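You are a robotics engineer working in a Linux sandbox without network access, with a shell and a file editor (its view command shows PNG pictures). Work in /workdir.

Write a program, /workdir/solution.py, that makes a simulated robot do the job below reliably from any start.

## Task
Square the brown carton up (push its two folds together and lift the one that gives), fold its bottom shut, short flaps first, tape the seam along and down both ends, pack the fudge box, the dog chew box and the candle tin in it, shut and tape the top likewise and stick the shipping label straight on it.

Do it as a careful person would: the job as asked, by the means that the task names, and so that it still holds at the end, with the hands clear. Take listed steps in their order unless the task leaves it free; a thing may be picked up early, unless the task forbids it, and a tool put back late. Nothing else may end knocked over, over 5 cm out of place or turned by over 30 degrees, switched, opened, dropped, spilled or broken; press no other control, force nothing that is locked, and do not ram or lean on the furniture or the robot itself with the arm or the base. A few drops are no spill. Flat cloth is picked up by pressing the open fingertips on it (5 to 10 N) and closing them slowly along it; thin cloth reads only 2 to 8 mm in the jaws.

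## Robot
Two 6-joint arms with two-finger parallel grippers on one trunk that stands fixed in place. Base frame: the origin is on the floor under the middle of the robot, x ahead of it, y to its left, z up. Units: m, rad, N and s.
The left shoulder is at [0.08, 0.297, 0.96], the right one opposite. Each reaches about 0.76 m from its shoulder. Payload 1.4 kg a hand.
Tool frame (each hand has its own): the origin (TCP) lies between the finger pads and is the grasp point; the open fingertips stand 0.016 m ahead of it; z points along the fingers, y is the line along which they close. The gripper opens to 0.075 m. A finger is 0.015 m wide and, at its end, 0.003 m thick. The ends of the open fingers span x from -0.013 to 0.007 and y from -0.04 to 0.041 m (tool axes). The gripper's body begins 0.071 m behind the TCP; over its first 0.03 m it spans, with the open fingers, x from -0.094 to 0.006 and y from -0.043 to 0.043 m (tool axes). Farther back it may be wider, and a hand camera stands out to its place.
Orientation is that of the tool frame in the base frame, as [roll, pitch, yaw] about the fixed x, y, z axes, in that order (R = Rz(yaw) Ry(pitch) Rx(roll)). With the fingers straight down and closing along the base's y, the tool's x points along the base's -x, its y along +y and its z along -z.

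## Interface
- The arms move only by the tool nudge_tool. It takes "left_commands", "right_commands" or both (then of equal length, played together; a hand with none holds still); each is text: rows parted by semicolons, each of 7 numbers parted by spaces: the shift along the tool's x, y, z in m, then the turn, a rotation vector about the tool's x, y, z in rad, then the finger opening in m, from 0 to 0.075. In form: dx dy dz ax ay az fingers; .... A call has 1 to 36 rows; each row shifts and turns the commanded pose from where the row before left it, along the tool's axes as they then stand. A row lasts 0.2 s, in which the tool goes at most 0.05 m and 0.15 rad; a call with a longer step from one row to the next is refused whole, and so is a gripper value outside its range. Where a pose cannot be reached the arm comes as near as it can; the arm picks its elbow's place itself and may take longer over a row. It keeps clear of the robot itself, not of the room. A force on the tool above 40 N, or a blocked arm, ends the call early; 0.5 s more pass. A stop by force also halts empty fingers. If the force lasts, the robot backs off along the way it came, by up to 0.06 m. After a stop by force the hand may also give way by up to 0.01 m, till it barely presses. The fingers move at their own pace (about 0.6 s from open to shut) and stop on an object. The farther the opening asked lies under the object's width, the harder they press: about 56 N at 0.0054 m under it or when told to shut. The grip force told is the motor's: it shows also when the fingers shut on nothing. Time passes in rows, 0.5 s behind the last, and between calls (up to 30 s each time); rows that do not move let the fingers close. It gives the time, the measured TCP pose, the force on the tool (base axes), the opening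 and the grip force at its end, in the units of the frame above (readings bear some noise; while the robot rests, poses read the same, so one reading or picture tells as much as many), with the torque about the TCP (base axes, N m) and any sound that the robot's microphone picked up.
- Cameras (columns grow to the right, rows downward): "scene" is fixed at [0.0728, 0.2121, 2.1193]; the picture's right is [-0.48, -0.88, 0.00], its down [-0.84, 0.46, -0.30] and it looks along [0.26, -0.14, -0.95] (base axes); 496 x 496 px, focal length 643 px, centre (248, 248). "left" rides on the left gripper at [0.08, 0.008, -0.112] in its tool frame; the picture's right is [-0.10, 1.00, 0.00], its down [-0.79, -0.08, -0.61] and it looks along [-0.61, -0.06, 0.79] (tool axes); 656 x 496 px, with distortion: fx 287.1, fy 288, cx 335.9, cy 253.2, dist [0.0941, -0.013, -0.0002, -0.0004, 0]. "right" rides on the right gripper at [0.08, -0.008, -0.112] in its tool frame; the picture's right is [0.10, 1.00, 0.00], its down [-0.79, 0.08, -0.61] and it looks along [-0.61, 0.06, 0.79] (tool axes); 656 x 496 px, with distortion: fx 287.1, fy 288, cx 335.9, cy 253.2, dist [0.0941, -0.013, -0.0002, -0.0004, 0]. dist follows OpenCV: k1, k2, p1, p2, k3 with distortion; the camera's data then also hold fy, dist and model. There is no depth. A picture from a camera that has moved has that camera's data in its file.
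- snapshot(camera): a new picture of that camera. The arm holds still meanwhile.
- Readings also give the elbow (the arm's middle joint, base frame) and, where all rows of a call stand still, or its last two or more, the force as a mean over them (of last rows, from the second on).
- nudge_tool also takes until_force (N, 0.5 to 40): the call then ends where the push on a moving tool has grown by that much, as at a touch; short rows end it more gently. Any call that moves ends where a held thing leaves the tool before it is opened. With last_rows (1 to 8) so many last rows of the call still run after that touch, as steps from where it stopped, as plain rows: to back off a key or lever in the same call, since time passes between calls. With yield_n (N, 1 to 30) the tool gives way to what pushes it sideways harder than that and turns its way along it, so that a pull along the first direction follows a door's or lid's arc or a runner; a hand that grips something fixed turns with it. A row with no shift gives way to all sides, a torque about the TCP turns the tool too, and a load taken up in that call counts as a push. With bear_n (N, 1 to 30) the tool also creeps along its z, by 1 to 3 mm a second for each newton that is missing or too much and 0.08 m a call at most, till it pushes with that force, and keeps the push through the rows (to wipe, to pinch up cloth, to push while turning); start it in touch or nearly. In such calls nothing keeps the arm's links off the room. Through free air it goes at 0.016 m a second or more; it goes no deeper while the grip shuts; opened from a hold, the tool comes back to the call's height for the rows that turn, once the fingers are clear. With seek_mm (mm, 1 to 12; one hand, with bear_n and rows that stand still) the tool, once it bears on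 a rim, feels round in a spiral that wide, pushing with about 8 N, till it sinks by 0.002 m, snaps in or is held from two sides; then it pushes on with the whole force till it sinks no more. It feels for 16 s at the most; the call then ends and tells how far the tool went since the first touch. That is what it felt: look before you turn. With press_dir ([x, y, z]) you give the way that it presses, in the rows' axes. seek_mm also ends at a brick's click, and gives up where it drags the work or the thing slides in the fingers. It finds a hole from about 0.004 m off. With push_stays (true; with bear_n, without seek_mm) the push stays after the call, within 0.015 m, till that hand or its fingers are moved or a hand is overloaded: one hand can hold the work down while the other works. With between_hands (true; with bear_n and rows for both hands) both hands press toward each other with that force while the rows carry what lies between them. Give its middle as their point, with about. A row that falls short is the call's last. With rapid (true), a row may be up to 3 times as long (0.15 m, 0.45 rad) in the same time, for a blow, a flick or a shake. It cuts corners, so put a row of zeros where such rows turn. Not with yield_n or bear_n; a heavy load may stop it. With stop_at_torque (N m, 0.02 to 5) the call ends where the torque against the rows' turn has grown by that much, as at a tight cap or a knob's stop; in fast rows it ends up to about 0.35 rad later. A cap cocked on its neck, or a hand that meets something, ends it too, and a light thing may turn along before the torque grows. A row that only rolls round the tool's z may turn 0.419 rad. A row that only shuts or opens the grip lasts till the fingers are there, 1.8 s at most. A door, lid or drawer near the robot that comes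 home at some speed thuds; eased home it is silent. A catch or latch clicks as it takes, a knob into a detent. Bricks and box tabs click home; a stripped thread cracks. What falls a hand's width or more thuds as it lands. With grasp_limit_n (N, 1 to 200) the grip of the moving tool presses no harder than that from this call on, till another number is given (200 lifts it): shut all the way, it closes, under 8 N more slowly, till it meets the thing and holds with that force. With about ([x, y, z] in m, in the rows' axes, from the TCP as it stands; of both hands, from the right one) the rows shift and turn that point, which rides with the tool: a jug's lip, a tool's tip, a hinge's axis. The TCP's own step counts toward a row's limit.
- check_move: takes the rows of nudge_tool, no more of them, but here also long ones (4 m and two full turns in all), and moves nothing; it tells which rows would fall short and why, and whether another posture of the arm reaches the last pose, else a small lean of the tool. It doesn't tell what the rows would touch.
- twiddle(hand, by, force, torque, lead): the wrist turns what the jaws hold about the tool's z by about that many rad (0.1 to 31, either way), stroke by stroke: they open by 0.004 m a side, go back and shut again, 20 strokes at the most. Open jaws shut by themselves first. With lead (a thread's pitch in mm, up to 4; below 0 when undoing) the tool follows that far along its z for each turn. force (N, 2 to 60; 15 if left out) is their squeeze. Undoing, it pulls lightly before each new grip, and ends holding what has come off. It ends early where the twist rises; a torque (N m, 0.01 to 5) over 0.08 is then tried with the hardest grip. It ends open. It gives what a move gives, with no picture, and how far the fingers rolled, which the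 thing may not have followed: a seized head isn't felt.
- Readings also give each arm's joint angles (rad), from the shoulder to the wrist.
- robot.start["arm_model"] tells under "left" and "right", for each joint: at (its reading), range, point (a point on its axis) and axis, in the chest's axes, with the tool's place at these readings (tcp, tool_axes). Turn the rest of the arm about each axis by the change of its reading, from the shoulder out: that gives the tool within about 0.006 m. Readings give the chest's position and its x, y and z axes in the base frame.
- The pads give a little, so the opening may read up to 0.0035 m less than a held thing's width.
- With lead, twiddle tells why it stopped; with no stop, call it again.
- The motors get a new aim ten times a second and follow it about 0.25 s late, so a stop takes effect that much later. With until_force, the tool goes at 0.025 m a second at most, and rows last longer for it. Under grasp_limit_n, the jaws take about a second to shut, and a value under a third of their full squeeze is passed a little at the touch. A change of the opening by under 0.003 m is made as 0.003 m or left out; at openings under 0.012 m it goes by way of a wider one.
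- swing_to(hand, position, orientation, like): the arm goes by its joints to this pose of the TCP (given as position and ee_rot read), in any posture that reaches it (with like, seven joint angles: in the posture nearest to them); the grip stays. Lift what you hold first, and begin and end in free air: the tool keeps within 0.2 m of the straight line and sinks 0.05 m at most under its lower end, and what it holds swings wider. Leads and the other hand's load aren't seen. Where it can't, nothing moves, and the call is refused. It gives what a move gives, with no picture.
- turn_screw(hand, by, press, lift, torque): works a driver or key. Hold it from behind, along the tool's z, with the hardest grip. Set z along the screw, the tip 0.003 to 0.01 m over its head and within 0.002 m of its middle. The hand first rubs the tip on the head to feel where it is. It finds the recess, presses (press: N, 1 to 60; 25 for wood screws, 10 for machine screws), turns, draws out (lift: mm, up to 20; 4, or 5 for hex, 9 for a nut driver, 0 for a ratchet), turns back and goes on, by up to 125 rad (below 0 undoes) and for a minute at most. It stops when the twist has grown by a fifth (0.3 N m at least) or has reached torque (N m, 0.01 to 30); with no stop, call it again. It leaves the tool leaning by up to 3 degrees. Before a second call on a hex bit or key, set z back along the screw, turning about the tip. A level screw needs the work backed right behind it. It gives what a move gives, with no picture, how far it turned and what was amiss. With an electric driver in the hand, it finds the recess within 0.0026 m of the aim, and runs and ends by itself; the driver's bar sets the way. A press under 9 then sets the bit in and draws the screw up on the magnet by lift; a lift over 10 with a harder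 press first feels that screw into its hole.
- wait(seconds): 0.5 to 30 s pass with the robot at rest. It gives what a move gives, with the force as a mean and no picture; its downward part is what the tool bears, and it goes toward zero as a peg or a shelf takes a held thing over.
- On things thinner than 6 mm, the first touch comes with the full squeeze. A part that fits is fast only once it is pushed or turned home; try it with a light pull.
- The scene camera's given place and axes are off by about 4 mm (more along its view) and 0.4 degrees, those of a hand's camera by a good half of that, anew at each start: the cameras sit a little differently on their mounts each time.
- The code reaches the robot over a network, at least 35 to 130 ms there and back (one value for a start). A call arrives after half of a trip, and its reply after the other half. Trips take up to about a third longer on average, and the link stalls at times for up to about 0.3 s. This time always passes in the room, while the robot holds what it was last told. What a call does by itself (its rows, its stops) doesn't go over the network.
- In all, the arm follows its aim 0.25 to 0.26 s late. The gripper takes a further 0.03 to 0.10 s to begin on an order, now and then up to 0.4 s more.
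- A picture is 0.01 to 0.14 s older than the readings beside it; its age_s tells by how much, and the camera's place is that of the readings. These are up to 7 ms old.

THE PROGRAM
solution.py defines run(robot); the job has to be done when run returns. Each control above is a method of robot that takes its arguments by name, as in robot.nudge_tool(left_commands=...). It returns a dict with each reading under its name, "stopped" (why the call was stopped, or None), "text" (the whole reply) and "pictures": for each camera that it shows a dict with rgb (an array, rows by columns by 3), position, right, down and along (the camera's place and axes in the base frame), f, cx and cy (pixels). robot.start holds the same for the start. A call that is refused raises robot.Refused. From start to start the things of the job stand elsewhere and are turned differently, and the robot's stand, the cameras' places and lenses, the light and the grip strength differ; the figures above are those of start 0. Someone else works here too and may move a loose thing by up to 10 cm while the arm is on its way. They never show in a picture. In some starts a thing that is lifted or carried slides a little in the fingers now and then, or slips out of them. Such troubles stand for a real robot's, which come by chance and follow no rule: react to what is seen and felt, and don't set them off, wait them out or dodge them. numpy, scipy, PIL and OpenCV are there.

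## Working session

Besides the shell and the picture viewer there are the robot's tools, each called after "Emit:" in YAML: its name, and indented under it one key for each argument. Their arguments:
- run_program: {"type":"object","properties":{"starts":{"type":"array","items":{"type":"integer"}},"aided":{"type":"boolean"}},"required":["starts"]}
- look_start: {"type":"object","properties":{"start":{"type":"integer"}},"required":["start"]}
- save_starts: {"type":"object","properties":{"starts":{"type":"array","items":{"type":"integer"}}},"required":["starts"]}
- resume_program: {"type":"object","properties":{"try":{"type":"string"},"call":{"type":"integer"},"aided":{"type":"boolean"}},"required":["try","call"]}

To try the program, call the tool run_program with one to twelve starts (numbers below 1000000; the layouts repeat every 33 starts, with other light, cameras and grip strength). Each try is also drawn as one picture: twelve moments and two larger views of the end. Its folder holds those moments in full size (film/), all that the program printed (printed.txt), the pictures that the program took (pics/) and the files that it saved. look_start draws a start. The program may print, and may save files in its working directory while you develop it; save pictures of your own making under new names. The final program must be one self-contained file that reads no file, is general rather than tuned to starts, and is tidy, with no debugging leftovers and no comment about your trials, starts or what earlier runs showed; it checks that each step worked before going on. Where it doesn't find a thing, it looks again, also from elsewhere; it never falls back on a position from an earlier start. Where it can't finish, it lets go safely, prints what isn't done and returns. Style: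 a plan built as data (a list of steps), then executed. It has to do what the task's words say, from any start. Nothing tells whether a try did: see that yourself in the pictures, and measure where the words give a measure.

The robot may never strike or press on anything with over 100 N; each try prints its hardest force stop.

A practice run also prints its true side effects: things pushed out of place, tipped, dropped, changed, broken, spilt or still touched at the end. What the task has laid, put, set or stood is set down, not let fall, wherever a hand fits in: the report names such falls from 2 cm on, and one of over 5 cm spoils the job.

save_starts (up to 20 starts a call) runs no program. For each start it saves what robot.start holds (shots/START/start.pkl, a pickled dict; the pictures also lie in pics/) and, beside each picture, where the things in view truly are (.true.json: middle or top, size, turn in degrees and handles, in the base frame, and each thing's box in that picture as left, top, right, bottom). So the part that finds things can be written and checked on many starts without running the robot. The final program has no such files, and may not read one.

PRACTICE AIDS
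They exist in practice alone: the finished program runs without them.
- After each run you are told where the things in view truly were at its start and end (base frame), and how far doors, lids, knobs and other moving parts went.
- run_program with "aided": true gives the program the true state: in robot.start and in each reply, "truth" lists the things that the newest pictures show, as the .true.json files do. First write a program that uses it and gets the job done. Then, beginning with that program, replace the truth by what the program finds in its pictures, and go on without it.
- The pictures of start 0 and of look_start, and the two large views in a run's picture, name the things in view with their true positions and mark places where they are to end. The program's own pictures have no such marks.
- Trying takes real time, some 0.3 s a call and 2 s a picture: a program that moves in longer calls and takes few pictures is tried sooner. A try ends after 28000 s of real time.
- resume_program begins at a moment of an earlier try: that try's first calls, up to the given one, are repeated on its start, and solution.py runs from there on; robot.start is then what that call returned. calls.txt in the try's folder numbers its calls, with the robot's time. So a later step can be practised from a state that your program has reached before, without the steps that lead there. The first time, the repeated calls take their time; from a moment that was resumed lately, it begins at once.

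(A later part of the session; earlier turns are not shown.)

```bash
cd /workdir; ls; ls dev
```

```text
L
__pycache__
dev
pics
runs
shots
solution.py
start0
v
_main.py
build.sh
dbg.py
e1.py
e10.py
e11.py
e12.py
e13.py
e14.py
e15.py
e16.py
e17.py
e18.py
e2.py
e3.py
e4.py
e5.py
e6.py
e7.py
e8.py
e9.py
geo.py
go.sh
kin.py
last.sh
log.txt
mont.py
p1.py
p1_053.py
rig.py
t0.py
t1.py
t10.py
t11.py
t12.py
t13.py
t14.py
t15.py
t16.py
t17.py
t18.py
t2.py
t3.py
t4.py
t5.py
t6.py
t7.py
t8.py
t9.py
```

```bash
cd /workdir/dev; cat kin.py rig.py dbg.py
```

```text
import numpy as np
from scipy.spatial.transform import Rotation as Rot

def unit(v):
    v = np.asarray(v, float)
    return v / np.linalg.norm(v)

def rot(axis, angle):
    x, y, z = unit(axis)
    c, s = np.cos(angle), np.sin(angle)
    k = 1 - c
    return np.array([[c + x*x*k, x*y*k - z*s, x*z*k + y*s],
                     [y*x*k + z*s, c + y*y*k, y*z*k - x*s],
                     [z*x*k - y*s, z*y*k + x*s, c + z*z*k]])

def rotvec(R):
    return Rot.from_matrix(R).as_rotvec()

def pose(p, R=None):
    T = np.eye(4)
    T[:3, 3] = p
    if R is not None:
        T[:3, :3] = R
    return T

def axes(z, x=None, y=None):
    """Tool orientation from the fingers' direction and a hint for the x or the y axis."""
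    z = unit(z)
    if x is not None:
        y = unit(np.cross(z, x))
    x = unit(np.cross(y, z))
    return np.column_stack([x, np.cross(z, x), z])

JOINTS = (0, 1, 3, 4, 5, 6)

class Arm:
    def __init__(self, start, hand):
        m = start["arm_model"][hand]
        chest = np.array(start["chest position"])
        self.at = np.array([m["at"][j] for j in JOINTS])
        self.lo, self.hi = np.array([m["range"][j] for j in JOINTS]).T
        self.points = np.array([m["point"][j] for j in JOINTS]) + chest
        self.dirs = np.array([unit(m["axis"][j]) for j in JOINTS])
        self.home = pose(np.array(m["tcp"]) + chest, Rot.from_matrix(np.array(m["tool_axes"]).T).as_matrix())

    def chain(self, q):
        R, t = np.eye(3), np.zeros(3)
        pts, dirs = [], []
        for p, a, d in zip(self.points, self.dirs, q - self.at):
            pts.append(R @ p + t)
            dirs.append(R @ a)
            Q = rot(a, d)
            t = t + R @ (p - Q @ p)
            R = R @ Q
        return pose(t, R) @ self.home, np.array(pts), np.array(dirs)

    def fk(self, q):
        return self.chain(q)[0]

    def jac(self, q):
        T, pts, dirs = self.chain(q)
        return T, np.vstack([np.cross(dirs, T[:3, 3] - pts).T, dirs.T])

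    def ik(self, T, q, margin=0.0, iters=40, lever=0.25):
        """Joint angles for a pose; lever weighs a radian of turn against a metre of shift."""
        lo, hi = self.lo + margin, self.hi - margin
        q = np.clip(q, lo, hi)
        w = np.array([1, 1, 1, lever, lever, lever])
        for _ in range(iters):
            F, J = self.jac(q)
            e = np.r_[T[:3, 3] - F[:3, 3], rotvec(T[:3, :3] @ F[:3, :3].T)] * w
            if np.linalg.norm(e) < 5e-5:
                break
            J = J * w[:, None]
            for _ in range(2):
                dq = np.linalg.solve(J.T @ J + 2e-5 * np.eye(6), J.T @ e)
                J[:, ((q <= lo) & (dq < 0)) | ((q >= hi) & (dq > 0))] = 0
            if np.abs(dq).max() < 1e-4:
                break
            q = np.clip(q + dq * min(1, 0.4 / np.abs(dq).max()), lo, hi)
        return q, float(np.linalg.norm(e))

    def nearest(self, T, q):
        """The pose itself if it is in reach, else the same place with the tool leaning."""
        q, miss = self.ik(T, q, margin=0.02)
        if miss < 3e-4:
            return T, q
        q, _ = self.ik(T, q, margin=0.02, lever=0.02)
        return self.fk(q), q
from kin import *
HANDS = ("left", "right")
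OPEN = 0.075
STIFFNESS = np.array([80, 80, 80, 20, 10, 10.])

def between(A, B, s):
    R = A[:3, :3] @ Rot.from_rotvec(s * rotvec(A[:3, :3].T @ B[:3, :3])).as_matrix()
    return pose(A[:3, 3] + s * (B[:3, 3] - A[:3, 3]), R)

def gap(A, B):
    return np.linalg.norm(B[:3, 3] - A[:3, 3]), np.linalg.norm(rotvec(A[:3, :3].T @ B[:3, :3]))

def shifted(T, d):
    return pose(T[:3, 3] + d, T[:3, :3])

class Rig:
    def __init__(self, robot):
        self.robot = robot
        self.last = robot.start
        self.arm = {h: Arm(robot.start, h) for h in HANDS}
        self.cmd = {h: self.at(h) for h in HANDS}
        self.grip = {h: OPEN for h in HANDS}

    def at(self, hand):
        r = self.last
        return pose(r[hand + "_position"], Rot.from_euler("xyz", r[hand + "_ee_rot"]).as_matrix())

    def joints(self, hand):
        return np.array(self.last[hand + "_joint angles"])[list(JOINTS)]

    def width(self, hand):
        return self.last[hand + "_width"]

    def force(self, hand):
        return np.array(self.last.get(hand + "_mean force", self.last[hand + "_contact_force"]))

    def move(self, step=0.035, turn=0.13, grip=None, rest=0, **kw):
        paths = {h: kw.pop(h) for h in HANDS if h in kw}
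        paths = {h: list(p) if isinstance(p, list) else [p] for h, p in paths.items()}
        self.grip.update(grip or {})
        rows = {h: [] for h in paths}
        prev = {h: self.cmd[h] for h in paths}
        for k in range(len(next(iter(paths.values())))):
            gaps = [gap(prev[h], paths[h][k]) for h in paths]
            n = int(np.ceil(max(1, *[max(d / step, a / turn) for d, a in gaps]) - 1e-9))
            for h in paths:
                rows[h] += [between(prev[h], paths[h][k], (i + 1) / n) for i in range(n)]
                prev[h] = paths[h][k]
        for h in paths:
            rows[h] += [prev[h]] * rest
        for h in paths:
            q = self.joints(h)
            for i, T in enumerate(rows[h]):
                rows[h][i], q = self.arm[h].nearest(T, q)
            self.note(h, paths[h][-1], rows[h][-1])
        prev, fine = dict(self.cmd), {h: [] for h in paths}
        for k in range(len(next(iter(rows.values())))):
            n = int(max(max(d / 0.048, a / 0.145) for d, a in (gap(prev[h], rows[h][k]) for h in paths))) + 1
            for h in paths:
                fine[h] += [between(prev[h], rows[h][k], (i + 1) / n) for i in range(n)]
                prev[h] = rows[h][k]
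        rows = fine
        total = len(next(iter(rows.values())))
        size = int(np.ceil(total / np.ceil(total / 36)))
        for k in range(0, total, size):
            text = {}
            for h in paths:
                lines = []
                for T in rows[h][k:k + size]:
                    D = np.linalg.inv(self.cmd[h]) @ T
                    lines.append(" ".join("%.6f" % v for v in (*D[:3, 3], *rotvec(D[:3, :3]), self.grip[h])))
                    self.cmd[h] = T
                text[h + "_commands"] = ";".join(lines)
            self.last = self.robot.nudge_tool(**text, **kw)
            why = self.last["stopped"] or next((v for k, v in self.last.items() if "out of reach" in k), None)
            if why:
                for h in paths:
                    self.cmd[h] = self.at(h)
                return why

    def braced(self, hand, T, *loads):
        """The pose to command so that the soft arm rests at T under these (point, force) loads."""
        arm = self.arm[hand]
        T, q = arm.nearest(T, self.joints(hand))
        F, J = arm.jac(q)
        w = sum(np.r_[f, np.cross(p - T[:3, 3], f)] for p, f in loads)
        return arm.fk(q - J.T @ w / STIFFNESS)

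    def strain(self, hand):
        """Joint torques that the room puts on the arm, from how far it lies off its command."""
        arm = self.arm[hand]
        q, _ = arm.ik(self.at(hand), self.joints(hand))
        return (q - arm.ik(self.cmd[hand], q)[0]) * STIFFNESS, q

    def note(self, *a):
        pass

    def jaws(self, **kw):
        grip = {h: kw.pop(h) for h in HANDS if h in kw}
        return self.move(grip=grip, **{h: self.cmd[h] for h in grip}, **kw)

    def wait(self, seconds):
        self.last = self.robot.wait(seconds=seconds)

    def snap(self, camera):
        self.shot = self.robot.snapshot(camera=camera)
        return self.shot["pictures"][camera]
from rig import *
import pickle, os, json, cv2
np.set_printoptions(precision=4, suppress=True, linewidth=170)
_log = open('log.txt', 'w')
def log(*a):
    print(*a, file=_log, flush=True)
_n = [0]
TRUTH = {}
def upd(r):
    for t in r.get('truth', []) or []:
        TRUTH[t['name']] = t
    return {t['name']: t for t in r.get('truth', []) or []}
def pic(g, cam, tag):
    p = g.snap(cam)
    _n[0] += 1
    name = '%02d%s_%s' % (_n[0], cam[0], tag)
    cv2.imwrite(name + '.png', p['rgb'][..., ::-1])
    pickle.dump(dict(pic=p, truth=g.shot.get('truth'), last={k: v for k, v in g.last.items() if k not in ('pictures', 'truth')}), open(name + '.pkl', 'wb'))
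    upd(g.shot)
    return p
_prev = {}
def ints(v, k=1):
    return ','.join('%d' % round(x * k) for x in v)
def state(g, tag, hands=HANDS):
    T = upd(g.last)
    s = '%s t%.0f' % (tag, g.last['clock'])
    if g.last.get('stopped'): s += ' STOP(' + str(g.last['stopped'])[8:60] + ')'
    for k in g.last:
        if 'sound' in k or 'heard' in k or 'micro' in k: s += ' %s=%s' % (k, g.last[k])
    def changed(key, text):
        if _prev.get(key) != text:
            _prev[key] = text
            return ' ' + key + text
        return ''
    for key, n in (('C', 'brown carton'), ('G', 'red tape gun'), ('L', 'shipping label'), ('Fu', 'fudge box'), ('Do', 'dog chew box'), ('Ti', 'candle tin')):
        c = T.get(n)
        if c: s += changed(key, '[%s y%.0f t%s]' % (ints(c['centre'], 1000), c.get('yaw'), c.get('tilt')))
    for n, t in sorted(T.items(), key=lambda a: a[0].split()[::-1]):
        if 'now' in t and 'back wall' not in n:
            w = n.split()[2:]
            s += changed(''.join(x[0] for x in w[:2]) if len(w) == 3 else 'W', '=%d' % round(t['now']))
    for h in hands:
        M, C = g.at(h), g.cmd[h]
        s += ' |%s %s e%s r%s F%s w%.1f' % (h[0], ints(M[:3, 3], 1000), ints(M[:3, 3] - C[:3, 3], 1000), ints(np.degrees(rotvec(M[:3, :3] @ C[:3, :3].T))), ints(g.force(h)), g.width(h) * 1000)
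    log(s)
def tip(p, R, ahead=0.016):
    return pose(np.asarray(p, float) - R[:, 2] * ahead, R)
D2R = np.pi / 180
DOWN = axes([0, 0, -1], y=[0, 1, 0])
BOARD = 0.748

import glob
UP = np.array([0, 0, 1.])
class Proxy:
    def __init__(self, robot):
        self.r = robot; self.Refused = robot.Refused; self.start = dict(robot.start); self.n = 0
    def __getattr__(self, name):
        f = getattr(self.r, name)
        def call(**kw):
            self.n += 1
            return f(**kw)
        return call
def key(r):
    return (round(r['clock'], 1), tuple(r['left_position']), tuple(r['right_position']))
CK = {}
def ckpt(g, name, **v):
    CK[name] = dict(clock=g.last['clock'], pos=np.r_[g.last['left_position'], g.last['right_position']], cmd=dict(g.cmd), grip=dict(g.grip), v=v, n=g.robot.n, truth=dict(TRUTH))
    pickle.dump(CK, open('ck.pkl', 'wb'))
    log('CKPT', name, 'call', g.robot.n)
def begin(robot, run=None, name=None):
    robot = Proxy(robot)
    if 'arm_model' not in robot.start or run:
        s0 = pickle.load(open('/workdir/shots/0/start.pkl', 'rb'))
        robot.start['arm_model'] = s0['arm_model']; robot.start['chest position'] = s0['chest position']
    g = Rig(robot)
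    v = {}
    if run:
        c = pickle.load(open(glob.glob('/workdir/runs/%s*/ck.pkl' % run)[0], 'rb'))[name]
        g.cmd, g.grip, v, robot.n = c['cmd'], c['grip'], c['v'], c['n']
        TRUTH.update(c['truth'])
        log('resumed', g.last['clock'], c['clock'], ints(np.r_[g.last['left_position'], g.last['right_position']] - c['pos'], 1000))
    upd(robot.start)
    return g, v
class Abort(Exception): pass
_move = Rig.move
def _checked(self, **kw):
    why = _move(self, **kw)
    if why and not any(k in kw for k in ('until_force', 'stop_at_torque')):
        state(self, 'ABORT ' + str(why)[:150]); pic(self, 'scene', 'abort'); raise Abort()
    return why
Rig.move = _checked
def _note(self, h, A, B):
    d, a = gap(A, B)
    if d > .002 or a > .03: log('  lean', h, ints(A[:3, 3], 1000), '%.0fmm %.0fdeg' % (d * 1000, np.degrees(a)))
Rig.note = _note

def aim(eye, target, xh=(0, 0, -1)):
    """tool pose whose camera at eye sees target in the free upper part of the picture"""
    eye = np.array(eye, float)
    R = axes(np.array(target) - eye, x=xh) @ rot([0, 1, 0], 14 * D2R)
    return pose(eye - R @ [0.08, 0, -0.112], R)
def settle(g, h, T, n=2):
    for _ in range(n):
        M, C = g.at(h), g.cmd[h]
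        g.move(**{h: pose(C[:3, 3] + T[:3, 3] - M[:3, 3], T[:3, :3] @ M[:3, :3].T @ C[:3, :3])}, rest=1)
    C = g.cmd[h]
    dp, dR = C[:3, 3] - T[:3, 3], C[:3, :3] @ T[:3, :3].T
    return lambda X: pose(X[:3, 3] + dp, dR @ X[:3, :3])
_known = set(['stopped', 'text', 'clock', 'chest position', 'chest axes', 'truth', 'pictures'] + [h + k for h in HANDS for k in ('_position', '_ee_rot', '_contact_force', '_mean force', '_moment', '_width', '_gripper_force', '_joint angles', '_elbow', " joints allow a turn about the tool's z of")])
_getattr = Proxy.__getattr__
def _noisy(self, name):
    f = _getattr(self, name)
    def call(**kw):
        r = f(**kw)
        if name in ('nudge_tool', 'wait', 'swing_to'):
            ex = {k: v for k, v in r.items() if k not in _known}
            if ex: log('  extra', str(ex)[:330])
        return r
    return call
Proxy.__getattr__ = _noisy
DATA=[]
_move2 = Rig.move
def _rec(self, **kw):
    why = _move2(self, **kw)
    DATA.append(dict(cmd=dict(self.cmd), last={k: v for k, v in self.last.items() if k not in ('pictures', 'truth', 'text')}))
    pickle.dump(DATA, open('data.pkl', 'wb'))
    return why
Rig.move = _rec
```

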